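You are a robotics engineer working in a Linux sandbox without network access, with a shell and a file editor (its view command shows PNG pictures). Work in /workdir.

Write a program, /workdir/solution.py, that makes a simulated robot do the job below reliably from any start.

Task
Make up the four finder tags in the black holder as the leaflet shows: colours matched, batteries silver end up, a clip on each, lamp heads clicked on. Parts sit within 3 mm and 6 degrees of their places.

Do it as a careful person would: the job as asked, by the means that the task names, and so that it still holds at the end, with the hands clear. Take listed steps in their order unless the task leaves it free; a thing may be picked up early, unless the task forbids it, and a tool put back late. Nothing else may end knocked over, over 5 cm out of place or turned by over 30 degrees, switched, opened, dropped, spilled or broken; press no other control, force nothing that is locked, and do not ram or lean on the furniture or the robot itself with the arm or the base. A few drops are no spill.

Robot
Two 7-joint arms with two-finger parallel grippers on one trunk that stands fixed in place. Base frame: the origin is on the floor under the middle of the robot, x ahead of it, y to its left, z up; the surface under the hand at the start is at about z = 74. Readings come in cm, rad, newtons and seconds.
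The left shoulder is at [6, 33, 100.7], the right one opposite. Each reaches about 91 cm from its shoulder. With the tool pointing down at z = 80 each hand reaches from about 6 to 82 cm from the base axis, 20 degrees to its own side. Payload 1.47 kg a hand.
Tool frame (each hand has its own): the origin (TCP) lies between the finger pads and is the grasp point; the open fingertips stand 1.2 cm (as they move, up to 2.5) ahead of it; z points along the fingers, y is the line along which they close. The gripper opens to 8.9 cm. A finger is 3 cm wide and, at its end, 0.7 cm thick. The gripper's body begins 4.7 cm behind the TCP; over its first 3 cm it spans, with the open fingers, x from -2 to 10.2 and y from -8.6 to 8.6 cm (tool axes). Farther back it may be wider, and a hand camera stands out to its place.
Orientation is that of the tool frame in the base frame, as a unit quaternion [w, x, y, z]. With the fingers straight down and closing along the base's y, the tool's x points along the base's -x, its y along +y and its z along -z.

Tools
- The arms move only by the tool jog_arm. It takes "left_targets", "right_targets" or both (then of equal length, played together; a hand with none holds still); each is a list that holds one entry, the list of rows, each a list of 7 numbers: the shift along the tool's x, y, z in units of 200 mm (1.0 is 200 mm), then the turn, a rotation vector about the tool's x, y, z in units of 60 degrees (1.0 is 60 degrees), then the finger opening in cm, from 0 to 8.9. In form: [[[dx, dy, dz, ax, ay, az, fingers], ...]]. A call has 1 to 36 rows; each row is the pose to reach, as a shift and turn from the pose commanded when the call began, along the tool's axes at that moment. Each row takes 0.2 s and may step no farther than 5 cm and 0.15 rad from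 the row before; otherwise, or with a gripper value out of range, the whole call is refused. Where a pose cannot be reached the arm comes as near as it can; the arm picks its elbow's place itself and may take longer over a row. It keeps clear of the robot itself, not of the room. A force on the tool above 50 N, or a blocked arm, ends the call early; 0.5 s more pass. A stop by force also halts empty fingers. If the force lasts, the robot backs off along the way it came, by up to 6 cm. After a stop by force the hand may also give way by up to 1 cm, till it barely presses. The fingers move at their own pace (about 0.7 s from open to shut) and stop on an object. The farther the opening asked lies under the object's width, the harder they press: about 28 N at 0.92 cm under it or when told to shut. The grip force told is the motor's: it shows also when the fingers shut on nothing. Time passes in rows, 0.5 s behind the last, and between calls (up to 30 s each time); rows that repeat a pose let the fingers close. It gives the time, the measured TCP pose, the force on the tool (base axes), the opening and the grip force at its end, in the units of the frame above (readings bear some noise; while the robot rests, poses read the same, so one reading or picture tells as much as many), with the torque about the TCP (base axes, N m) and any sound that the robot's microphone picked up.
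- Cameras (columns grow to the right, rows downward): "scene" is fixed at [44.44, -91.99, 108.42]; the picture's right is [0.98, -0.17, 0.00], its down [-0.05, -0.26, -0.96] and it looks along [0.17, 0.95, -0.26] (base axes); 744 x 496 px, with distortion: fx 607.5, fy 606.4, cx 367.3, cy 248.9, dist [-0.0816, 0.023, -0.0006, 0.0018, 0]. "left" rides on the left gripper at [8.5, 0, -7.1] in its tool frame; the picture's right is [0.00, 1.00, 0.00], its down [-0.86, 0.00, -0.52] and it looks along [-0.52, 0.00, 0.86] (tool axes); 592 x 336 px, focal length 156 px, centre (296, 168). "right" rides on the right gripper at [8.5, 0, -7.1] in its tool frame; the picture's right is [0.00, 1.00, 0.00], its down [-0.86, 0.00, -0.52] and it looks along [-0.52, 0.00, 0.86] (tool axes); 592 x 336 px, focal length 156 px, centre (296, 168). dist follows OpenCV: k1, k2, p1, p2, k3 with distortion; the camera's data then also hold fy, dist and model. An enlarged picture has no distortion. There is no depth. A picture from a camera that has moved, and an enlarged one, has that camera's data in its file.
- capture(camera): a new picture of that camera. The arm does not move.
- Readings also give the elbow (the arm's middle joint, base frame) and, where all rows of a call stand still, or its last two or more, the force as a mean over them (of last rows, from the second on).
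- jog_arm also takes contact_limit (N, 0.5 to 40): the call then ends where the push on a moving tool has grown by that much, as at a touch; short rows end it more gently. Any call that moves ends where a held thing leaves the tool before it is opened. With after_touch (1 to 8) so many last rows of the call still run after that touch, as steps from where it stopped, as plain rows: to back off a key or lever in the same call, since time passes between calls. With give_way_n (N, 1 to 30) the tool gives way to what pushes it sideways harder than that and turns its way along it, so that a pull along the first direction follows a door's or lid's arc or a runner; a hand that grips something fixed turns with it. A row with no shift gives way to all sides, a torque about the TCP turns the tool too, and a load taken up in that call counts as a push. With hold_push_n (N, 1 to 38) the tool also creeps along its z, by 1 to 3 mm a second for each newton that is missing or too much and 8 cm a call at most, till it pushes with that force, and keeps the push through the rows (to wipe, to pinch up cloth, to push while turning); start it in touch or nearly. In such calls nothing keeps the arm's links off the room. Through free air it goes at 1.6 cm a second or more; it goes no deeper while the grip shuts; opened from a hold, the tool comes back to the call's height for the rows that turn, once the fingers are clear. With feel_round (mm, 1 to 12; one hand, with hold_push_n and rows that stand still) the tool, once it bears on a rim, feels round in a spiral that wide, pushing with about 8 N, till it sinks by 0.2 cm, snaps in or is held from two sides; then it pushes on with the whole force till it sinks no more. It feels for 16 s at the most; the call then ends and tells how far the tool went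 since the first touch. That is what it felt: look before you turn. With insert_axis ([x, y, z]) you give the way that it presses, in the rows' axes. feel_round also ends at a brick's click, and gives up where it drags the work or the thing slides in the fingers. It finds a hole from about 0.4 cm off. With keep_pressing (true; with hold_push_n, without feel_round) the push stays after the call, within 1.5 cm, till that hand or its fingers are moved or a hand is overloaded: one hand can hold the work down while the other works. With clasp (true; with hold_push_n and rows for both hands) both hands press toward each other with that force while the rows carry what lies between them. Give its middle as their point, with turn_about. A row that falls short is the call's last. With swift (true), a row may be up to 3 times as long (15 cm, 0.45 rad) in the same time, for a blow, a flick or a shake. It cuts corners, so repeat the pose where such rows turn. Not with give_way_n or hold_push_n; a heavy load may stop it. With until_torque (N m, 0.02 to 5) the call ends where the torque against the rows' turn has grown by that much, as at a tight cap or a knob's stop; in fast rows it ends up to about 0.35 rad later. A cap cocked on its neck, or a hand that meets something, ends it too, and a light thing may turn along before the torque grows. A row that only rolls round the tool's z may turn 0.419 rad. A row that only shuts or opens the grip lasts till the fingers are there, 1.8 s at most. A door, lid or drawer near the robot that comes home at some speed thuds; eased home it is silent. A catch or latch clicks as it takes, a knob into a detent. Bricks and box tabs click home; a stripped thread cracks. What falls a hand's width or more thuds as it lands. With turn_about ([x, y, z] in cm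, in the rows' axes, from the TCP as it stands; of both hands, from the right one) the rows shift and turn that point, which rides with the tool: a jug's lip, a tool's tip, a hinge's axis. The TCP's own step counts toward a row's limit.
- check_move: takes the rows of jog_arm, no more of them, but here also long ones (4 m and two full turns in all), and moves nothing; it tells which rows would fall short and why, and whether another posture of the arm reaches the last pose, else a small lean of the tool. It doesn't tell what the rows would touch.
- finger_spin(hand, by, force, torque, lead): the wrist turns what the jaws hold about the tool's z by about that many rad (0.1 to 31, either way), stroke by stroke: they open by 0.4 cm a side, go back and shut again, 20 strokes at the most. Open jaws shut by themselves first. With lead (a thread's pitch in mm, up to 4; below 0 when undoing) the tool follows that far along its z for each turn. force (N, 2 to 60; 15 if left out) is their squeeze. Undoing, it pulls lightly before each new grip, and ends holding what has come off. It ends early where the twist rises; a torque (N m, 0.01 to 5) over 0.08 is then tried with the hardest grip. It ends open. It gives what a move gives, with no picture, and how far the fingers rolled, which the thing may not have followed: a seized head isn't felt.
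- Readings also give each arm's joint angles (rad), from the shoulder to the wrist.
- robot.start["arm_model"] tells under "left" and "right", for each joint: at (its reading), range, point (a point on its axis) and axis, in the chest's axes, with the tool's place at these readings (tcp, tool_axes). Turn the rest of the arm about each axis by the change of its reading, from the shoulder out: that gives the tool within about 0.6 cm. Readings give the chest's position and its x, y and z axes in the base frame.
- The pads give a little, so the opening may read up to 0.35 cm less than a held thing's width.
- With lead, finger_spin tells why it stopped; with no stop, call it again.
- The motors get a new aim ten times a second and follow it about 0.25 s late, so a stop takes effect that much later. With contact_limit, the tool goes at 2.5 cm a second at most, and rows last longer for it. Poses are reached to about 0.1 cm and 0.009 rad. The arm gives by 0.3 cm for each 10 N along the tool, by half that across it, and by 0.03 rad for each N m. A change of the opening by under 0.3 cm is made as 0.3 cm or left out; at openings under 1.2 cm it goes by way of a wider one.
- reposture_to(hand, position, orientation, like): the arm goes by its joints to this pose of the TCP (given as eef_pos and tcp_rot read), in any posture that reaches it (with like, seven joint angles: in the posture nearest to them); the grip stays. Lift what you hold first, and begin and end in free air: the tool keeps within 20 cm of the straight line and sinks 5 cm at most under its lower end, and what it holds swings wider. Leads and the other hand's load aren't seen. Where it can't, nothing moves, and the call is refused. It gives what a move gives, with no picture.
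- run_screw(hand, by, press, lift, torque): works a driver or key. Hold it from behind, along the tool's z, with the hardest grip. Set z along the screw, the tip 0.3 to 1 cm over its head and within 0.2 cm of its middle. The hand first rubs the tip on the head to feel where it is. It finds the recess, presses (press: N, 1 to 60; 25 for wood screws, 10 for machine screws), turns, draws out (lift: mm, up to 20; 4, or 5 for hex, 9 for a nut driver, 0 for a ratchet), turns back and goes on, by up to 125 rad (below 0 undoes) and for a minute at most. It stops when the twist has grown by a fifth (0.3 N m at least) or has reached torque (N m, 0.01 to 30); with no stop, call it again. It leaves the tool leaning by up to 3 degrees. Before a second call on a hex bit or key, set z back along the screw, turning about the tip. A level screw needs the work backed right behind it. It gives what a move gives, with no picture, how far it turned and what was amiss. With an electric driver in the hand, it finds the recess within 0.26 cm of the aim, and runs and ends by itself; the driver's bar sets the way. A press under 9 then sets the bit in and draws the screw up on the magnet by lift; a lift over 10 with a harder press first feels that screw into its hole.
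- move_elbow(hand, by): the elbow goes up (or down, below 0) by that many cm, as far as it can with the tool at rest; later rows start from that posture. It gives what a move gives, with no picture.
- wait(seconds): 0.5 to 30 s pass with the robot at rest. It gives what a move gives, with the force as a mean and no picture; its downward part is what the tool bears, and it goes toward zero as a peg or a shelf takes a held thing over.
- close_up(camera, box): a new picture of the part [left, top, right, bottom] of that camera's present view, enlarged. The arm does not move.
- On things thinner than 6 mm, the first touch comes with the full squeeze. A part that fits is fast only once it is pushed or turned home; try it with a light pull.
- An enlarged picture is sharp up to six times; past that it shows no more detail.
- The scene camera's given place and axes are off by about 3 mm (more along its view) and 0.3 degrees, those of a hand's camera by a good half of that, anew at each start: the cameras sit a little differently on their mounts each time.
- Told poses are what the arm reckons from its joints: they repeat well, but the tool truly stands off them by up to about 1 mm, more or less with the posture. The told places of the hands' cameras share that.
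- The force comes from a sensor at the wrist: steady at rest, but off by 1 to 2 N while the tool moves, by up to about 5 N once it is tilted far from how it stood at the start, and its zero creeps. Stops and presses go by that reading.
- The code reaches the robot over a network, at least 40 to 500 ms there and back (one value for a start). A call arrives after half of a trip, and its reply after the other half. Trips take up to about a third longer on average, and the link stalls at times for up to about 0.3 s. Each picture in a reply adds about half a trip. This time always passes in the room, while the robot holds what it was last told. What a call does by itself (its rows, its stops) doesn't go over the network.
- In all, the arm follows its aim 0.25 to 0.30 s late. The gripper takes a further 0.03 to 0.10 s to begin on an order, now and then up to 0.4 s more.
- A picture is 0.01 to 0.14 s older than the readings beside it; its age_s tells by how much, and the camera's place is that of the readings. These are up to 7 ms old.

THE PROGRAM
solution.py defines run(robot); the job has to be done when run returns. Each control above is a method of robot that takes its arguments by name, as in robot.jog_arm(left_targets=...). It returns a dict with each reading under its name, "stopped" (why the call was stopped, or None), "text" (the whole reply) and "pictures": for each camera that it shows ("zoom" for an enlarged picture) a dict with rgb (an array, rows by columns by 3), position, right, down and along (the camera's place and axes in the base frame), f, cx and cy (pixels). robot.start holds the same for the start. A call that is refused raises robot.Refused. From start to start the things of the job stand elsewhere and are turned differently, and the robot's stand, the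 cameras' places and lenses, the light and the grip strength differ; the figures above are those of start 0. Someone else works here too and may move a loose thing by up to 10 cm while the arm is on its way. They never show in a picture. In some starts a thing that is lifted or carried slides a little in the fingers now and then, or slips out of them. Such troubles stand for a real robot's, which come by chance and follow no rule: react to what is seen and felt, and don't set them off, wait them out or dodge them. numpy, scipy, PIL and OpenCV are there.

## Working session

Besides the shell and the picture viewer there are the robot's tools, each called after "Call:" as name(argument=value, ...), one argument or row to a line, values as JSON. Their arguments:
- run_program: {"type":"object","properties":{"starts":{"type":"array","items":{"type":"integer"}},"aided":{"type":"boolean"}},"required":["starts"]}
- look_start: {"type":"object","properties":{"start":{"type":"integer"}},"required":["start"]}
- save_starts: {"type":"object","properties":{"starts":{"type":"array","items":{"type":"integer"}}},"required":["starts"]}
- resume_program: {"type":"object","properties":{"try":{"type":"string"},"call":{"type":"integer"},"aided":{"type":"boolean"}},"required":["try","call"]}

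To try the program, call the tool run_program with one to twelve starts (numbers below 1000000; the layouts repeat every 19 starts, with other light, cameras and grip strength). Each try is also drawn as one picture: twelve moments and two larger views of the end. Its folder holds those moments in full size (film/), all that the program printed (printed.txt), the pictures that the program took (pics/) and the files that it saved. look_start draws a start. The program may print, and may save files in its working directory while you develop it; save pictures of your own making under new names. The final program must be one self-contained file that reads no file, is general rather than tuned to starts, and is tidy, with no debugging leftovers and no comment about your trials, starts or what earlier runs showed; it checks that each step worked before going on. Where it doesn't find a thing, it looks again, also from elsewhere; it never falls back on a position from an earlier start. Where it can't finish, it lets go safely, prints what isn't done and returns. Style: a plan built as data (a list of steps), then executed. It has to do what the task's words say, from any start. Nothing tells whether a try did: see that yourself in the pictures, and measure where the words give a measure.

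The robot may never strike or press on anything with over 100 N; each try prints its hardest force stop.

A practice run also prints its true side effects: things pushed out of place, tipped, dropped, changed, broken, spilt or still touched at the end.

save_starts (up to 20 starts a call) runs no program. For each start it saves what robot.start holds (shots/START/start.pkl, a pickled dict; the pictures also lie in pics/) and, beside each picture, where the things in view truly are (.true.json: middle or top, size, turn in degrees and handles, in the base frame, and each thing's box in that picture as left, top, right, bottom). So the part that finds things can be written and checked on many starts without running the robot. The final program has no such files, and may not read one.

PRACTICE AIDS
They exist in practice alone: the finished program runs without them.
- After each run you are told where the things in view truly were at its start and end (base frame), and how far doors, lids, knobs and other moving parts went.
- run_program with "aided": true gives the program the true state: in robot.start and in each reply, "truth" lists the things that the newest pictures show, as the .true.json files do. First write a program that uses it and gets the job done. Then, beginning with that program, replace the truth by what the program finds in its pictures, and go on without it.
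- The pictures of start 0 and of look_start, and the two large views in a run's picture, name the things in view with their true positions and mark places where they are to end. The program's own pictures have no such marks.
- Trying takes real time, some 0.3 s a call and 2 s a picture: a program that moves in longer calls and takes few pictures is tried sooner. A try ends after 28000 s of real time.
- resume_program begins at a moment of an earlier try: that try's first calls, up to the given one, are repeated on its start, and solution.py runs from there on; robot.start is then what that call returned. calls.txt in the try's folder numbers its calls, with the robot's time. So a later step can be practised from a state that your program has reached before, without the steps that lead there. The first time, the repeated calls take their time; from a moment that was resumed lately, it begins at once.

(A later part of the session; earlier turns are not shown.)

View /workdir/tmp/show.png

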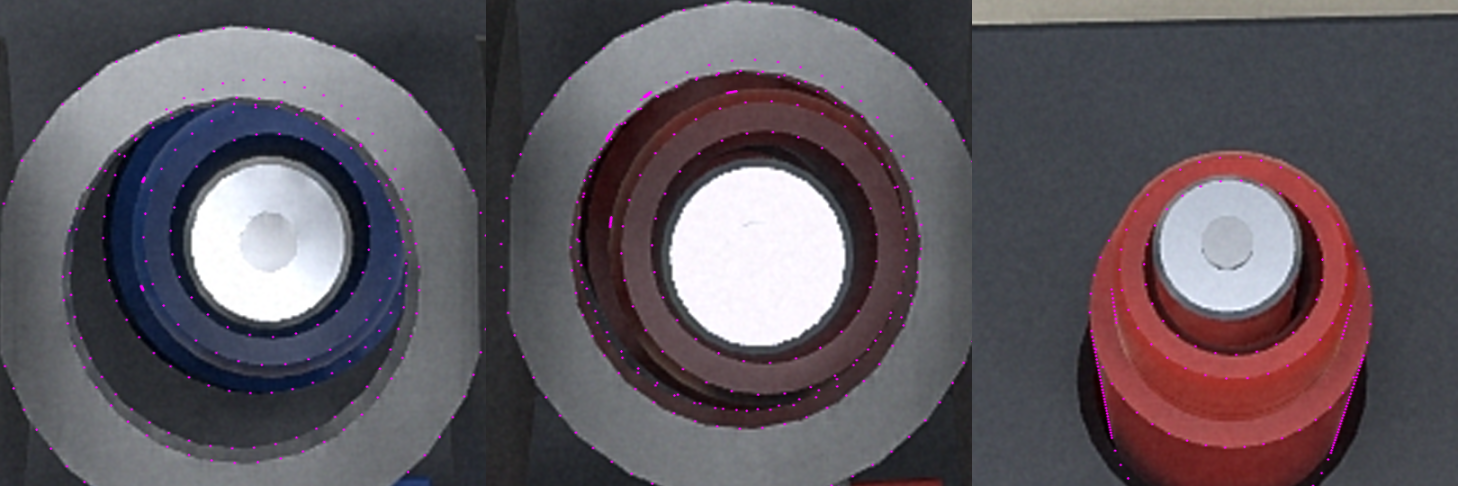

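```bash
cd /workdir; ls; wc -l src/*.py dev/*.py; cat build.py
```

```text
build.py
dev
pics
runs
shots
solution.py
src
start0
tmp
    12 src/a_head.py
   212 src/b_geometry.py
   174 src/c_things.py
   367 src/d_vision.py
   173 src/e_arm.py
   229 src/f_planner.py
   276 src/g_bench.py
   341 src/h_job.py
    17 dev/brief.py
    26 dev/c1.py
    29 dev/c2.py
    21 dev/c3.py
    72 dev/calib.py
    69 dev/devhooks.py
    19 dev/e1.py
    28 dev/e2.py
    31 dev/e3.py
    13 dev/e4.py
    23 dev/e5.py
    19 dev/exp_peck.py
    15 dev/exp_track.py
    26 dev/lib.py
    14 dev/mont.py
     6 dev/ov.py
     9 dev/ovc.py
     7 dev/show.py
    35 dev/t1.py
    12 dev/t10.py
    22 dev/t2.py
    31 dev/t3.py
    15 dev/t4.py
    27 dev/t5.py
    11 dev/t6.py
    24 dev/t7.py
    11 dev/t8.py
     6 dev/t9.py
    87 dev/xlib.py
  2509 total
"""python build.py [final | dev | path/to/experiment.py]"""
import glob,sys
def source(dev=True,extra=None):
    s=''.join(open(f).read() for f in sorted(glob.glob('/workdir/src/*.py')))
    if extra: s+='\n\n'+open(extra).read()
    if not dev: return ''.join(l for l in s.splitlines(True) if not l.rstrip().endswith('#dev'))
    if 'def run(' not in s: s+='\nrun=None\n'
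    return s+open('/workdir/dev/devhooks.py').read()
if __name__=='__main__':
    m=sys.argv[1] if len(sys.argv)>1 else 'dev'
    s=source(m!='final',m if m.endswith('.py') else None); compile(s,'solution.py','exec')
    open('/workdir/solution.py','w').write(s); print(m,len(s.splitlines()),'lines')
```

```bash
cd /workdir; cat src/a_head.py src/b_geometry.py src/c_things.py
```

```text
"""Make up the four finder tags in the black holder: barrel, battery, clip and lamp head.

Lengths are in cm, angles in rad, forces in N.  A pose is a 4 x 4 matrix.
"""
import functools
import itertools
from collections import namedtuple

import cv2
import numpy as np
from scipy.spatial.transform import Rotation


# ---------------------------------------------------------------- poses

EX, EY, EZ = np.eye(3)
DEG = np.pi / 180


def unit(v):
    v = np.asarray(v, float)
    return v / np.maximum(np.linalg.norm(v, axis=-1, keepdims=True), 1e-12)


def turn(vector):
    """Rotation matrix of a rotation vector."""
    return cv2.Rodrigues(np.asarray(vector, float).reshape(3, 1))[0]


def turn_vector(matrix):
    return Rotation.from_matrix(matrix).as_rotvec()


def angle_between(a, b):
    return float(np.arccos(np.clip(unit(a) @ unit(b), -1, 1)))


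def pose(position=(0, 0, 0), rotation=None):
    t = np.eye(4)
    t[:3, 3] = position
    if rotation is not None:
        t[:3, :3] = rotation
    return t


def inverse(t):
    return pose(-t[:3, :3].T @ t[:3, 3], t[:3, :3].T)


def apply(t, points):
    return np.asarray(points, float) @ t[:3, :3].T + t[:3, 3]


def shifted(t, shift):
    return pose(t[:3, 3] + shift, t[:3, :3])


def turned_about(t, point, vector):
    r = turn(vector)
    return pose(point + r @ (t[:3, 3] - point), r @ t[:3, :3])


def frame(z, x=EX):
    """Rotation whose z axis is z and whose x axis is as near to x as can be."""
    z = unit(z)
    y = np.cross(z, x)
    y = unit(y if np.linalg.norm(y) > 1e-6 else np.cross(z, np.roll(x, 1)))
    return np.column_stack([np.cross(y, z), y, z])


def heading(angle):
    return np.array([np.cos(angle), np.sin(angle), 0.0])


def gap(a, b):
    """Distance and angle between two poses."""
    cosine = (np.trace(a[:3, :3].T @ b[:3, :3]) - 1) / 2
    return float(np.linalg.norm(a[:3, 3] - b[:3, 3])), float(np.arccos(np.clip(cosine, -1, 1)))


def between(a, b, share):
    step = turn_vector(a[:3, :3].T @ b[:3, :3])
    return pose(a[:3, 3] + share * (b[:3, 3] - a[:3, 3]), a[:3, :3] @ turn(share * step))


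# ---------------------------------------------------------------- solids

def line_samples(a, b, spacing):
    count = max(2, int(np.linalg.norm(b - a) / spacing + 0.37))
    return a + np.outer((np.arange(count) + 0.5) / count, b - a), np.tile(unit(b - a), (count, 1))


def circle_samples(centre, radius, spacing):
    count = max(12, int(2 * np.pi * radius / spacing + 0.37))
    angles = (np.arange(count) + 0.5) * 2 * np.pi / count
    outward = np.column_stack([np.cos(angles), np.sin(angles), np.zeros(count)])
    return centre + radius * outward, np.cross(EZ, outward)


def joined(pieces):
    return tuple(np.concatenate(column) for column in zip(*pieces))


class Lathe:
    """A solid of revolution about z.  The profile runs anticlockwise in (radius, z).

    rims names the corners that show as circles, walls the stretches that show as outlines.
    """

    def __init__(self, profile, rims=(), walls=(), at=(0, 0, 0)):
        self.at = np.array(at, float)
        self.a = np.array(profile, float)
        self.b = np.roll(self.a, -1, axis=0)
        self.rims, self.walls = rims, walls

    def edges(self, eye, spacing):
        pieces = [circle_samples(self.at + self.a[i, 1] * EZ, self.a[i, 0], spacing) for i in self.rims]
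        eye = eye - self.at
        for i in self.walls:
            (r0, z0), (r1, z1) = self.a[i], self.b[i]
            cosine = (r0 + (r1 - r0) / (z1 - z0) * (eye[2] - z0)) / max(np.hypot(*eye[:2]), 1e-6)
            if abs(cosine) < 1:
                for side in (-1, 1):
                    out = heading(np.arctan2(eye[1], eye[0]) + side * np.arccos(cosine))
                    ends = [self.at + (r + 0.002) * out + z * EZ for r, z in (self.a[i], self.b[i])]
                    pieces.append(line_samples(*ends, spacing))
        return pieces

    def hit(self, eye, rays):
        """How far along each ray the solid is first met."""
        o = eye - self.at
        (r0, z0), (r1, z1) = self.a.T, self.b.T
        flat = np.abs(z1 - z0) < 1e-6
        dx, dy, dz = (rays[:, k:k + 1] for k in range(3))
        with np.errstate(all="ignore"):
            t = (z0[flat] - o[2]) / dz
            r = np.hypot(o[0] + t * dx, o[1] + t * dy)
            found = [np.where(((r - r0[flat]) * (r - r1[flat]) < 0) & (t > 0), t, np.inf)]
            r0, z0, r1, z1 = r0[~flat], z0[~flat], r1[~flat], z1[~flat]
            slope = (r1 - r0) / (z1 - z0)
            at_eye = r0 + slope * (o[2] - z0)
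            qa = dx ** 2 + dy ** 2 - (slope * dz) ** 2
            qb = o[0] * dx + o[1] * dy - at_eye * slope * dz
            root = np.sqrt(qb ** 2 - qa * (o[0] ** 2 + o[1] ** 2 - at_eye ** 2))
            for t in ((-qb - root) / qa, (-qb + root) / qa):
                z = o[2] + t * dz
                found.append(np.where(((z - z0) * (z - z1) < 0) & (t > 0), t, np.inf))
        return np.hstack(found).min(axis=1)

    def corners(self):
        return np.vstack([circle_samples(self.at + z * EZ, r, 0.5)[0] for r, z in self.a])

    def surface(self, spacing):
        rings = []
        for a, b in zip(self.a, self.b):
            if a[0] or b[0]:
                for share in np.linspace(0, 1, int(np.linalg.norm(b - a) / spacing) + 1, endpoint=False):
                    r, z = a + share * (b - a)
                    rings.append(circle_samples(self.at + z * EZ, r, spacing)[0])
        return np.vstack(rings)


class Block:
    """A box between two corners.  It shows its edges unless plain."""

    def __init__(self, low, high, plain=False):
        self.low, self.high = np.minimum(low, high).astype(float), np.maximum(low, high).astype(float)
        self.plain = plain

    def corners(self):
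        return np.array(list(itertools.product(*zip(self.low, self.high))))

    def edges(self, eye, spacing):
        c = self.corners()
        pairs = [(i, i | bit) for i in range(8) for bit in (1, 2, 4) if not i & bit]
        return [] if self.plain else [line_samples(c[i], c[j], spacing) for i, j in pairs]

    def hit(self, eye, rays):
        with np.errstate(all="ignore"):
            t0, t1 = (self.low - eye) / rays, (self.high - eye) / rays
        near, far = np.minimum(t0, t1).max(axis=1), np.maximum(t0, t1).min(axis=1)
        return np.where((near < far) & (near > 0), near, np.inf)

    def surface(self, spacing):
        axes = [np.linspace(a, b, int((b - a) / spacing) + 2) for a, b in zip(self.low, self.high)]
        grid = np.stack(np.meshgrid(*axes), axis=-1).reshape(-1, 3)
        return grid[np.any((grid == self.low) | (grid == self.high), axis=1)]


class Shape:
    """Solids, and marks on them: circles (centre, radius) and lines (from, to).

    probes are (paint, points) inside the shape, margins (paint, points) just outside it.
    """

    def __init__(self, solids, circles=(), lines=(), probes=(), margins=(), spacing=0.15):
        self.solids, self.probes, self.margins, self.spacing = solids, probes, margins, spacing
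        self.marks = [circle_samples(np.array(c, float), r, spacing) for c, r in circles]
        self.marks += [line_samples(np.array(a, float), np.array(b, float), spacing) for a, b in lines]

    def points(self):
        return np.vstack([solid.surface(0.2) for solid in self.solids])

    def middle(self):
        return (self.points.min(axis=0) + self.points.max(axis=0)) / 2

    def radius(self):
        return np.linalg.norm(self.points - self.middle, axis=1).max()

    def hit(self, eye, rays):
        return np.min([solid.hit(eye, rays) for solid in self.solids], axis=0)

    def edges(self, eye):
        """Points and directions of the edges that the eye sees, in the shape's frame."""
        pieces = [piece for solid in self.solids for piece in solid.edges(eye, self.spacing)]
        slack = np.concatenate([np.full(len(p), 0.04) for p, _ in pieces]
                               + [np.full(len(p), 0.4) for p, _ in self.marks])
        points, directions = joined(pieces + self.marks)
        distance = np.linalg.norm(points - eye, axis=1)
        seen = self.hit(eye, (points - eye) / distance[:, None]) > distance - slack
        return points[seen], directions[seen]


# ---------------------------------------------------------------- the things of the job

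START_LEVEL = 74.0
COLOURS = ("red", "yellow", "green", "blue")
HOLE_PLACES = dict(zip(COLOURS, (9.3, 3.1, -3.1, -9.3)))
ROW_PLACES = (7.8, 2.6, -2.6, -7.8)
HOLDER_TOP, HOLE_FLOOR = 2.58, 0.6
RACK_TOP, RACK_FLOOR = 1.83, 0.5
BARREL_SHOULDER, BARREL_TOP, BARREL_FLOOR = 5.0, 6.4, 2.8
BATTERY_TOP = 4.4
RING_HEIGHT = 0.71
HEAD_TOP = 4.25


def rings(radius, heights, count):
    return np.array([radius * heading(2 * np.pi * (k + 0.5 * i) / count) + z * EZ
                     for i, z in enumerate(heights) for k in range(count)])


def lattice(xs, ys, zs):
    return np.array(list(itertools.product(xs, ys, zs)), float)


def outline(corners):
    return list(zip(corners, corners[1:] + corners[:1]))


HOLDER = Shape(
    [Block((-3.39, -12.14, 0), (3.39, 12.14, HOLDER_TOP))]
    + [Block((-1.2, side * 12.14, 0), (1.2, side * 14.41, 0.25)) for side in (-1, 1)],
    circles=[((0, y, HOLDER_TOP), 1.29) for y in HOLE_PLACES.values()],
    lines=[line for y in HOLE_PLACES.values() for line in outline(
        [(x, y + dy, HOLDER_TOP + 0.02) for x, dy in ((-3.108, -1.4), (-2.005, -1.4), (-2.005, 1.4), (-3.108, 1.4))])],
    probes=[(colour, lattice([-2.55], y + np.linspace(-1, 1, 5), [HOLDER_TOP])) for colour, y in HOLE_PLACES.items()]
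    + [("dark", lattice([-1, 2.8], np.linspace(-11.5, 11.5, 8), [HOLDER_TOP]))],
    spacing=0.3)

RACK = Shape(
    [Block((-1.774, -9.78, 0), (1.774, 9.78, RACK_TOP))],
    circles=[((0, y, RACK_TOP), 0.694) for y in ROW_PLACES],
    probes=[("wood", lattice([-1.3, 1.3], np.linspace(-9.4, 9.4, 12), [RACK_TOP])),
            ("dark", lattice([0], ROW_PLACES, [RACK_TOP, RACK_TOP + 0.5]))],
    margins=[("wood", lattice([-2.6, 2.6], np.linspace(-9, 9, 5), [RACK_TOP])),
             ("wood", lattice([-1, 0, 1], [-10.6, 10.6], [RACK_TOP]))],
    spacing=0.3)

PEG_BOARD = Shape(
    [Block((-2.18, -9.78, 0), (2.18, 9.78, 0.55))]
    + [Lathe([(0, 0.55), (1.025, 0.55), (1.025, 3.5), (0.82, 3.5), (0.82, 4.1), (0.65, 4.3), (0, 4.3)],
             rims=(2, 5), walls=(1, 3), at=(0, y, 0)) for y in ROW_PLACES],
    probes=[("wood", lattice([-1.7, 1.7], np.linspace(-9.4, 9.4, 12), [0.55])),
            ("wood", lattice([0], ROW_PLACES, [2.0, 3.0, 4.0]))],
    margins=[("wood", lattice([-3.0, 3.0], np.linspace(-9, 9, 5), [0.55])),
             ("wood", lattice([-1, 0, 1], [-10.6, 10.6], [0.55]))],
    spacing=0.3)

BARREL = Shape(
    [Lathe([(0, 0), (1.0, 0), (1.09, 0.1), (1.09, BARREL_SHOULDER), (0.89, BARREL_SHOULDER), (0.89, 6.3),
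            (0.82, BARREL_TOP), (0.645, BARREL_TOP), (0.56, 6.2), (0.56, BARREL_FLOOR), (0, BARREL_FLOOR)],
           rims=(2, 3, 6, 7), walls=(2, 4))],
    probes=[("own", rings(0.75, np.linspace(0.3, 4.7, 7), 5)), ("own", rings(0.72, [5.4, 6.1], 5))],
    margins=[("own", rings(1.8, [0.3, 5.0], 8)), ("own", lattice([0], [0], [-0.9, 7.5]))])

BATTERY = Shape(
    [Lathe([(0, 0), (0.5, 0), (0.5, 2.92), (0.5, 4.25), (0.18, 4.25), (0.18, BATTERY_TOP), (0, BATTERY_TOP)],
           rims=(1, 2, 3), walls=(1, 2))],
    probes=[("dark", rings(0.25, np.linspace(0.3, 2.6, 6), 3)), ("silver", rings(0.25, [3.3, 3.75, 3.95, 4.15], 3))],
    margins=[("dark", rings(1.2, [0.5, 2.2], 6)), ("dark", lattice([0], [0], [-0.7, 5.0]))],
    spacing=0.1)

CLIP = Shape(
    [Lathe([(0.93, 0), (1.3, 0), (1.3, RING_HEIGHT), (0.93, RING_HEIGHT)], rims=(0, 1, 2, 3), walls=(1,)),
     Block((1.33, -0.485, RING_HEIGHT - 3.09), (1.58, 0.485, RING_HEIGHT))],
    probes=[("grey", rings(1.11, [0.2, 0.55], 12)),
            ("grey", lattice([1.45], [-0.25, 0.25], np.linspace(-2.2, 0.4, 8)))],
    margins=[("grey", rings(2.1, [0.35], 10)), ("grey", lattice([1.45], [-1.2, 1.2], [-2.0, -1.2]))],
    spacing=0.12)

HEAD = Shape(
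    [Lathe([(0, 1.0), (0.986, 1.0), (0.986, 0), (1.276, 0), (1.276, 1.8), (1.218, 1.8), (1.218, 3.39),
            (0.946, 4.0), (0.45, HEAD_TOP), (0, HEAD_TOP)], rims=(2, 3, 4, 7), walls=(3, 5, 6))],
    probes=[("dark", rings(0.95, [0.25, 0.85, 1.45], 6)), ("own", rings(0.85, [2.2, 2.9, 3.6], 6))],
    margins=[("own", rings(2.0, [2.9], 8)), ("own", lattice([0], [0], [5.0])), ("dark", rings(2.0, [0.8], 8))])


def resting(shape, down):
    """The pose of a shape that lies on a level top at z = 0 with this direction of its own down."""
    rotation = frame(-unit(down)).T
    lowest = (shape.points @ rotation.T)[:, 2].min()
    return pose(np.r_[-(rotation @ shape.middle)[:2], -lowest], rotation)


def headings(shape, rest, step):
    """A resting pose, turned to every heading that looks different."""
    if shape in (BARREL, BATTERY, HEAD) and abs(rest[2, 2]) > 0.999:
        return [rest]
    return [pose(rotation=turn(EZ * angle)) @ rest for angle in np.arange(0, 2 * np.pi, step)]


RESTS = {
    BARREL: [resting(BARREL, down) for down in (-EZ, -EX, EZ)],
    BATTERY: [resting(BATTERY, down) for down in (-EZ, -EX, EZ)],
    HEAD: [resting(HEAD, down) for down in ((-1, 0, 0.03), -EZ)],
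    CLIP: [resting(CLIP, down)
           for down in ((-0.674, 0, -0.738), -EZ, (0.574, 0.819, 0), (0.574, -0.819, 0), EX, EZ)]}


class Thing:
    """Something on the table; at is its pose, or None while its place is not known."""

    def __init__(self, name, shape, colour=None, at=None):
        self.name, self.shape, self.colour, self.at = name, shape, colour, at
        self.last_seen = self.tag = None
        self.sure = self.doubted = False
        self.asides = 0

    def paint(self, name):
        return self.colour if name == "own" else name

    @property
    def middle(self):
        return apply(self.at, self.shape.middle)

    @property
    def points(self):
        return apply(self.at, self.shape.points)


# ---------------------------------------------------------------- the hand

WIDEST = 8.9
PAD_HALF_WIDTH, PAD_LENGTH = 1.5, 3.8
MOUNT = pose((8.5, 0, -7.1), np.column_stack([(0, 1, 0), (-0.8563, 0, -0.5165), (-0.5165, 0, 0.8563)]))


def tip_reach(opening):
    """How far ahead of the TCP the fingertips stand: they swing forward as they close."""
    return np.sqrt(5.5 ** 2 - (3.5465 - (8.89 - opening) / 2) ** 2) - 3.004


@functools.lru_cache(maxsize=None)
def hand_shape(opening):
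    tip, inner = tip_reach(opening), opening / 2
    knuckle = min(5.2 + 0.52 * opening, 8.6)
    finger = [(1.6, inner, inner + 0.72, 0, 4.2), (0.8, inner, inner + 1.4, 1.05, 4.2),
              (1.6, inner, inner + 1.9, 3.6, 6.0), (1.9, inner, inner + 3.6, 5.2, 7.5), (1.9, 0, knuckle, 6.4, 11.0)]
    solids = [Block((-x, side * y0, tip - near), (x, side * y1, tip - far), plain=True)
              for x, y0, y1, near, far in finger for side in (-1, 1)]
    body = [((-2.3, -5.3, -4.4), (2.3, 5.3, -8)), ((-3.8, -5.3, -8), (3.8, 5.3, -15)),
            ((-5.4, -1.9, -7.8), (-3, 1.9, -12.2)), ((-4.2, -4.2, -15), (4.2, 4.2, -22)),
            ((-12, -12, -22), (12, 12, -29)), ((7.0, -1.5, -6.2), (10.6, 1.5, -9.8)), ((3.5, -1.0, -8.3), (8, 1.0, -12.5))]
    solids += [Block(low, high, plain=True) for low, high in body]
    return Shape(solids)


@functools.lru_cache(maxsize=None)
def hand_points(opening):
    """Points on the hand and wrist; they lie closest on the fingertips."""
    solids = hand_shape(opening).solids
    spacings = [0.3 if solid.high[2] > 0 else 0.8 if solid.high[2] > -15 else 1.8 for solid in solids]
    return np.vstack([solid.surface(spacing) for solid, spacing in zip(solids, spacings)]).astype(np.float32)


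def finger_marks(opening):
    """The crisp edges of the fingertips, by which a hand's camera is calibrated."""
    tip, inner = tip_reach(opening), opening / 2
    lines = [((-1.1, inner, tip - 0.132), (1.1, inner, tip - 0.132)),
             ((-1.478, inner, tip - 0.5), (-1.478, inner, tip - 1.3)),
             ((1.552, inner + 0.7, tip - 0.35), (1.552, inner + 0.7, tip - 1.0)),
             ((1.4, inner + 0.3, tip - 0.035), (1.4, inner + 0.6, tip - 0.035))]
    return Shape([Block((-2.3, -5.3, -4.4), (2.3, 5.3, -8), plain=True)], spacing=0.06,
                 lines=[np.multiply(line, (1, side, 1)) for line in lines for side in (-1, 1)])
```

```bash
cd /workdir; cat src/d_vision.py
```

```text
# ---------------------------------------------------------------- pictures

PAINTS = ("table", "grey", "dark", "wood") + COLOURS
HUES = {"wood": (0.14, -0.15), "red": (0.82, 0.05), "yellow": (0.11, -0.9), "green": (-0.62, -0.33),
        "blue": (-0.4, 0.6)}
LOOKALIKES = {"grey": {"dark": 0.5}, "dark": {"grey": 0.3}, "silver": {"grey": 1, "dark": 0.6, "table": -0.2}}
USUAL_TINT = np.array([0.03, -0.11])
Fit = namedtuple("Fit", "at support count")


def log_colours(rgb, blur):
    """Red over green, blue over green and brightness, all as logarithms."""
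    logs = np.log(cv2.GaussianBlur(rgb.astype(np.float32), (0, 0), blur) + 8)
    return logs[..., 0] - logs[..., 1], logs[..., 2] - logs[..., 1], logs.mean(axis=2)


def paint_values(paint, other):
    """What each paint in a picture says for this one, allowing for shade, sheen and mirroring."""
    values = {"table": -1, paint: 1, **LOOKALIKES.get(paint, {})}
    return np.array([values.get(name, other) for name in PAINTS], np.float32)


def disc(radius, cell):
    return cv2.getStructuringElement(cv2.MORPH_ELLIPSE, (2 * int(round(radius / cell)) + 1,) * 2)


def in_the_way(eye, middle, radius, things):
    """The things that may hide something from an eye."""
    distance = np.linalg.norm(middle - eye)
    line = (middle - eye) / distance
    offsets = [thing.middle - eye for thing in things]
    return [thing for thing, offset in zip(things, offsets)
            if np.linalg.norm(offset - np.clip(offset @ line, 0, distance) * line) < radius + thing.shape.radius]


def unhidden(eye, points, things):
    distance = np.linalg.norm(points - eye, axis=1)
    rays = (points - eye) / distance[:, None]
    seen = np.ones(len(points), bool)
    for thing in things:
        seen &= thing.shape.hit(apply(inverse(thing.at), eye), rays @ thing.at[:3, :3]) > distance - 0.15
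    return seen


class View:
    """A picture from a hand's camera, with the poses of the camera and the tool."""

    def __init__(self, picture, mount, opening, tint):
        axes = np.column_stack([picture[name] for name in ("right", "down", "along")])
        self.tool = pose(picture["position"], Rotation.from_matrix(axes).as_matrix()) @ inverse(MOUNT)
        self.camera = self.tool @ mount
        self.eye = self.camera[:3, 3]
        self.rgb, self.focal = picture["rgb"], picture["f"]
        self.centre = np.array([picture["cx"], picture["cy"]]) - 0.5
        self.size = np.array(self.rgb.shape[1::-1])
        self.opening, self.tint = opening, tint
        self.hand = Thing("hand", hand_shape(round(opening, 1)), at=self.tool)
        self.layers = {}

    def project(self, points):
        local = (np.asarray(points) - self.eye) @ self.camera[:3, :3]
        depth = np.maximum(local[..., 2:], 0.3)
        return local[..., :2] / depth * self.focal + self.centre, depth[..., 0]

    def shows(self, pixels, border=3):
        return np.all((pixels > border) & (pixels < self.size - 1 - border), axis=-1)

    def scale(self, point):
        """Pixels to the cm at a point."""
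        return self.focal / float(self.project(point)[1])

    def cover(self, thing, grow=0):
        """The pixels that a thing covers."""
        mask = np.zeros(self.rgb.shape[:2], np.uint8)
        for solid in thing.shape.solids:
            pixels, depth = self.project(apply(thing.at, solid.corners()))
            if depth.min() > 0.3:
                cv2.fillConvexPoly(mask, cv2.convexHull(np.round(pixels).astype(np.int32)), 1)
        return cv2.dilate(mask, np.ones((2 * grow + 1,) * 2, np.uint8)) > 0

    def blind(self):
        return self.cover(self.hand, grow=2)

    def tint_at(self, points):
        """The commonest bright colour at these points of the table."""
        pixels = self.project(points)[0]
        x, y = pixels[self.shows(pixels)].astype(int).T
        red, blue, level = (layer[y, x] for layer in log_colours(self.rgb, 2.0))
        colours = np.column_stack([red, blue])[level > np.log(80)]
        tint = np.median(colours, axis=0) if len(colours) else USUAL_TINT
        for radius in (0.1, 0.06, 0.04):
            near = colours[np.linalg.norm(colours - tint, axis=1) < radius]
            tint = np.median(near, axis=0) if len(near) else tint
        return tint

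    def paints(self):
        """The paint of each pixel, as an index into PAINTS."""
        red, blue, level = log_colours(self.rgb, 0.6 + self.focal / 700)
        red, blue = red - self.tint[0], blue - self.tint[1]
        bare = level[(np.hypot(red, blue) < 0.04) & (level > np.log(70))]
        shade = level - (np.percentile(bare, 70) if len(bare) > 2000 else np.log(150))
        paints = np.where(blue - 0.4 * red > 0.045, PAINTS.index("grey"), PAINTS.index("table"))
        paints[shade < np.where(paints == PAINTS.index("grey"), -0.55, -0.9)] = PAINTS.index("dark")
        best = np.zeros_like(red)
        for name, hue in HUES.items():
            strength = np.hypot(*hue)
            along = (red * hue[0] + blue * hue[1]) / strength
            match = along / (np.hypot(red, blue) + 1e-6)
            found = (along > 0.5 * strength) & (match > 0.85) & (match > best)
            if name == "wood":
                found &= shade > -1.1
            paints[found], best[found] = PAINTS.index(name), match[found]
        return paints.astype(np.uint8)

    def evidence(self, paint, known=()):
        """For each pixel: 1 where it has this paint, -1 on the bare table, near 0 on other things."""
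        image = paint_values(paint, -0.25)[self.paints]
        for thing in known:
            own = [paint_values(thing.paint(name), 0).argmax() for name, _ in thing.shape.probes]
            if np.any(paint_values(paint, 0)[own] > 0):
                grow = int(0.1 * min(self.scale(thing.middle), 100)) + 1
                image[self.cover(thing, grow) & np.isin(self.paints, own)] = -0.1
        image[self.blind] = 0
        return image

    def plan(self, image, corner, cell, counts):
        """An image laid onto a level grid that begins at a corner; rows run along y."""
        lens = np.array([[self.focal, 0, self.centre[0]], [0, self.focal, self.centre[1]], [0, 0, 1]])
        matrix = lens @ self.camera[:3, :3].T @ np.column_stack([cell * EX, cell * EY, corner - self.eye])
        return cv2.warpPerspective(image, matrix, tuple(map(int, counts[:2])),
                                   flags=cv2.INTER_LINEAR | cv2.WARP_INVERSE_MAP)

    def layer(self, level):
        """Brightness and colour, blurred for edges of a given coarseness, and the grain of their slopes."""
        if level not in self.layers:
            r, g, b = cv2.split(cv2.GaussianBlur(self.rgb.astype(np.float32), (0, 0), 0.7 * 2 ** level))
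            layer = np.dstack([(r + g + b) / 3, 1.2 * (r - g), 1.2 * (b - (r + g) / 2)])
            step = 2 ** level
            grain = np.median(np.linalg.norm(layer[::4, step:] - layer[::4, :-step], axis=2))
            self.layers[level] = layer, grain
        return self.layers[level]

    def edges_near(self, pixels, normals, doubt):
        """Offsets along the normals at which edges lie, and how clear each one is (0 to 1)."""
        level = int(np.clip(np.log2(doubt / 2.5), 0, 2))
        layer, grain = self.layer(level)
        step = 0.5 * 2 ** level
        count = int(2.5 * doubt / step) + 5
        offsets = np.arange(-count, count + 1) * step
        profile = 0
        for aside in (-3, 0, 3):
            spots = pixels[:, None] + offsets[:, None] * normals[:, None] \
                + aside * step * (normals[:, ::-1] * (1, -1))[:, None]
            profile = profile + cv2.remap(layer, spots.astype(np.float32), None, cv2.INTER_CUBIC,
                                          borderMode=cv2.BORDER_REPLICATE) / 3
        slope = np.linalg.norm(profile[:, 2:] - profile[:, :-2], axis=2)
        a, b, c = slope[:, :-2], slope[:, 1:-1], slope[:, 2:]
        clear = np.clip((b - 1.5 * grain) / (3 * grain + 4), 0, 1) * ((b > a) & (b >= c))
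        return offsets[2:-2] + np.clip(0.5 * (a - c) / np.minimum(a - 2 * b + c, -1e-6), -1, 1) * step, clear


# ---------------------------------------------------------------- fitting a shape to edges

def edge_equations(view, shape, at, base, pivot, hiders, doubt):
    """How the shape's edges move in a picture with its pose, and where edges lie near them."""
    placed = base @ at
    points, directions = shape.edges(apply(inverse(placed), view.eye))
    points, directions = apply(placed, points), directions @ placed[:3, :3].T
    pixels, depth = view.project(points)
    seen = view.shows(pixels) & unhidden(view.eye, points, hiders)
    if seen.sum() < 4:
        return None
    points, directions, pixels, depth = points[seen], directions[seen], pixels[seen], depth[seen]
    along = view.project(points + 0.01 * directions)[0] - pixels
    normals = unit(along[:, ::-1] * (1, -1))
    outward = np.sum(normals * (pixels - view.centre), axis=1) / view.focal
    slope = np.column_stack([normals, -outward]) * (view.focal / depth)[:, None]
    pull = slope @ view.camera[:3, :3].T @ base[:3, :3]
    jacobian = np.hstack([pull, np.cross(apply(inverse(base), points) - pivot, pull)])
    share = np.minimum(np.linalg.norm(along, axis=1) * 100 * shape.spacing / 4, 1)
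    return (jacobian, slope[:, :2], share) + view.edges_near(pixels, normals, doubt)


def fit(shapes, views, start, spread, reach, others, held=False, pivot=None):
    """Move a shape (one for each view) from start till its edges lie on those in the pictures.

    The pose is in the tool's frame if held.  spread is how far it is expected to be off start,
    along and about that frame's axes; reach is how far edges are looked for at first.
    The hand and the others may hide it; with others None nothing does.
    """
    bases = [view.tool if held else np.eye(4) for view in views]
    middle = apply(start, shapes[0].middle)
    pivot = middle if pivot is None else pivot
    hiders = [[] if others is None else
              in_the_way(view.eye, apply(base, middle), shapes[0].radius + reach, others) + [view.hand]
              for view, base in zip(views, bases)]
    scales = [view.scale(apply(base, middle)) for view, base in zip(views, bases)]
    slack = 0.04 if len(views) > 1 and not held else 1e-4
    prior = 1 / np.r_[spread, np.full(2 * len(views), slack)] ** 2
    state, at, support, count = np.zeros(len(prior)), start, 0.0, 0.0
    rounds = int(np.log(max(reach * max(scales) / 1.2, 1)) / np.log(1.6)) + 3
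    for k in range(rounds):
        blocks = []
        for i, view in enumerate(views):
            doubt = max(reach * scales[i] / 1.6 ** k, 1.2)
            found = edge_equations(view, shapes[i], at, bases[i], pivot + state[:3], hiders[i], doubt)
            if found:
                jacobian = np.zeros((len(found[0]), len(state)))
                jacobian[:, :6], jacobian[:, 6 + 2 * i:8 + 2 * i] = found[:2]
                blocks.append((jacobian, doubt) + found[2:])
        if not blocks:
            return Fit(start, 0.0, 0.0)
        linear = np.r_[state[:6], np.zeros(len(state) - 6)]
        for _ in range(4):
            normal, right, support, count = np.diag(prior), -prior * linear, 0.0, 0.0
            for jacobian, doubt, share, offsets, clear in blocks:
                misses = offsets - (jacobian @ (state - linear))[:, None]
                votes = clear * np.exp(-0.5 * (misses / doubt) ** 2)
                best = np.arange(len(votes)), votes.argmax(axis=1)
                weight = share * votes[best] / (1 + (misses[best] / (0.6 * doubt)) ** 2) / doubt ** 2
                normal = normal + jacobian.T @ (jacobian * weight[:, None])
                right = right + jacobian.T @ (weight * offsets[best])
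                support, count = support + share @ votes[best], count + share.sum()
            state = linear + np.linalg.solve(normal, right)
        at = shifted(turned_about(start, pivot, state[3:6]), state[:3])
    return Fit(at, support / count, count)


# ---------------------------------------------------------------- searching for a thing

ON_TABLE = (1, 1, 0.08, 0.02, 0.02, 0.5)
ANYHOW = (1, 1, 0.6, 0.4, 0.4, 0.5)
CLEAR_FIT, FAIR_FIT = 0.75, 0.55


def paint_volume(views, paint, known, corner, cell, counts, ground):
    """The mean evidence for a paint over the views, on a grid (z, y, x); only the table's top counts."""
    total, weight = np.zeros((2, *counts[::-1]), np.float32)
    for view in views:
        image = np.dstack([view.evidence(paint, known), ~view.blind]).astype(np.float32)
        for k in range(counts[2]):
            evidence, seen = cv2.split(view.plan(image, corner + k * cell * EZ, cell, counts))
            total[k] += evidence
            weight[k] += seen
    if ground:
        grid = corner[:2] + cell * np.dstack(np.meshgrid(np.arange(counts[0]), np.arange(counts[1])))
        total[:, ~ground.top[ground.cells(grid)]] = -0.25
    return total / np.maximum(weight, min(len(views), 1.4))


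def candidates(thing, views, rests, low, high, cell, known, peaks=1, ground=None):
    """Poses at which the thing's paints fit best: rests, shifted by anything from low to high."""
    shape = thing.shape
    groups = [(thing.paint(name), points, False) for name, points in shape.probes] \
        + [(thing.paint(name), points, True) for name, points in shape.margins]
    cells = [np.round(np.array([apply(rest, points) for rest in rests]) / cell).astype(int) for _, points, _ in groups]
    first = np.min([c.min(axis=(0, 1)) for c in cells], axis=0)
    last = np.max([c.max(axis=(0, 1)) for c in cells], axis=0)
    span = np.round((high - low) / cell).astype(int) + 1
    volumes = {paint: paint_volume(views, paint, known, low + first * cell, cell, span + last - first, ground)
               for paint in {group[0] for group in groups}}
    inner, outer = (sum(len(points) for _, points, flag in groups if flag == margin) for margin in (False, True))
    windows = [np.lib.stride_tricks.sliding_window_view(
        np.maximum(volumes[paint], 0) * (-0.7 / outer) if margin else volumes[paint] / inner, span[::-1])
        for paint, _, margin in groups]
    found = []
    for i, rest in enumerate(rests):
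        scores = sum(window[tuple((c[i] - first).T[::-1])].sum(axis=0) for window, c in zip(windows, cells))
        for _ in range(peaks):
            z, y, x = np.unravel_index(scores.argmax(), scores.shape)
            if scores[z, y, x] < 0.05:
                break
            found.append((float(scores[z, y, x]), shifted(rest, low + cell * np.array([x, y, z]))))
            clear = int(2.5 / cell)
            scores[:, max(y - clear, 0):y + clear, max(x - clear, 0):x + clear] = -1
    return sorted(found, key=lambda item: -item[0])


def agreement(thing, poses, views, known):
    """How well the paints in the pictures fit the thing at a pose (one for each view): up to 1."""
    inside, outside = [], [0.0]
    for at, view in zip(poses, views):
        itself = Thing(thing.name, thing.shape, at=at)
        far = itself.middle + 25 * unit(itself.middle - view.eye)
        hiders = in_the_way(view.eye, far, thing.shape.radius + 3, known) + [view.hand]
        for groups, values in ((thing.shape.probes, inside), (thing.shape.margins, outside)):
            for name, points in groups:
                points = apply(at, points)
                pixels = view.project(points)[0]
                seen = view.shows(pixels) & unhidden(view.eye, points, hiders)
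                x, y = np.round(pixels[seen]).astype(int).T
                said = paint_values(thing.paint(name), 0)[view.paints[y, x]]
                if values is outside:
                    beyond = points[seen] + 25 * unit(points[seen] - view.eye)
                    said = said[unhidden(view.eye, beyond, [itself] + hiders)] == 1
                values += list(said)
    return (np.sum(inside) / (len(inside) + 4) - 0.7 * np.mean(outside)), len(inside)


def same_pose(shape, a, b, distance, angle):
    """Whether two poses look alike, given the shape's symmetry."""
    turned = gap(a, b)[1] if shape is CLIP else angle_between(a[:3, 2], b[:3, 2])
    return np.linalg.norm(apply(a, shape.middle) - apply(b, shape.middle)) < distance and turned < angle


def judge(thing, views, start, spread, reach, known, held=False, pivot=None):
    """Fit a thing from start; returns the quality of the fit (0 to 1) and the pose."""
    found = fit([thing.shape] * len(views), views, start, spread, reach, known, held, pivot)
    poses = [view.tool @ found.at if held else found.at for view in views]
    paints = agreement(thing, poses, views, known)[0]
    thing.last = (found.support, paints, found.count)  #dev
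    return float(np.sqrt(found.support * found.count / (found.count + 3) * max(paints, 0))), found.at


def search(thing, views, rests, low, high, cell, spread, known, tries=6):
    """The quality and the pose of a thing's best fit in a region."""
    best, tried = (0.0, None), []
    for score, at in candidates(thing, views, rests, np.array(low), np.array(high), cell, known):
        if len(tried) == tries or score < 0.4 * best[0]:
            break
        if not any(same_pose(thing.shape, at, other, 1.0, 25 * DEG) for other in tried):
            tried.append(at)
            result = judge(thing, views, at, spread, cell, known)
            if DEV.get("verbose"): note("     try", score, result[0], np.array(thing.last), result[1])  #dev
            best = max(best, result, key=lambda item: item[0])
    return best


def all_rests(shape, table, step):
    return [shifted(at, table * EZ) for rest in RESTS[shape] for at in headings(shape, rest, step)]


def all_leanings(shape, table):
    """Poses in every orientation, with the lowest point on the table."""
    heights = np.linspace(-1, 1, 92)[1:-1]
    downs = [np.sqrt(1 - z * z) * heading(2.4 * k) + z * EZ for k, z in enumerate(heights)]
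    if shape is not CLIP:
        downs = [(-np.sin(angle), 0, np.cos(angle)) for angle in np.arange(0, 181, 15) * DEG]
    return [shifted(at, table * EZ) for down in downs for at in headings(shape, resting(shape, down), 20 * DEG)]


def pin_down(thing, views, spot, table, known, radius=1.8):
    """The quality and pose of a part near a spot, however it lies."""
    low, high = np.r_[spot[:2] - radius, 0], np.r_[spot[:2] + radius, 0]
    views = [view for view in views if view.shows(view.project(np.r_[spot[:2], table + 1.5])[0], -10)]
    if not views:
        return 0.0, None
    best = search(thing, views, all_rests(thing.shape, table, 15 * DEG), low, high, 0.2, ON_TABLE, known, tries=4)
    if best[0] < CLEAR_FIT:
        quality, at = search(thing, views, all_leanings(thing.shape, table), low, high + 2.7 * EZ, 0.3, ANYHOW, known)
        best = max(best, (quality - 0.03, at), key=lambda item: item[0])
    return best


def spots_of(thing, views, low, high, ground, known):
    """Places in a region where a part may lie, the likeliest first."""
    spots = []
    for _, at in candidates(thing, views, all_rests(thing.shape, ground.level, 30 * DEG),
                            np.r_[low[:2], 0], np.r_[high[:2], 0], 0.35, known, peaks=12, ground=ground):
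        spot = apply(at, thing.shape.middle)
        if all(np.linalg.norm((spot - other)[:2]) > 2.2 for other in spots):
            spots.append(spot)
    return spots
```

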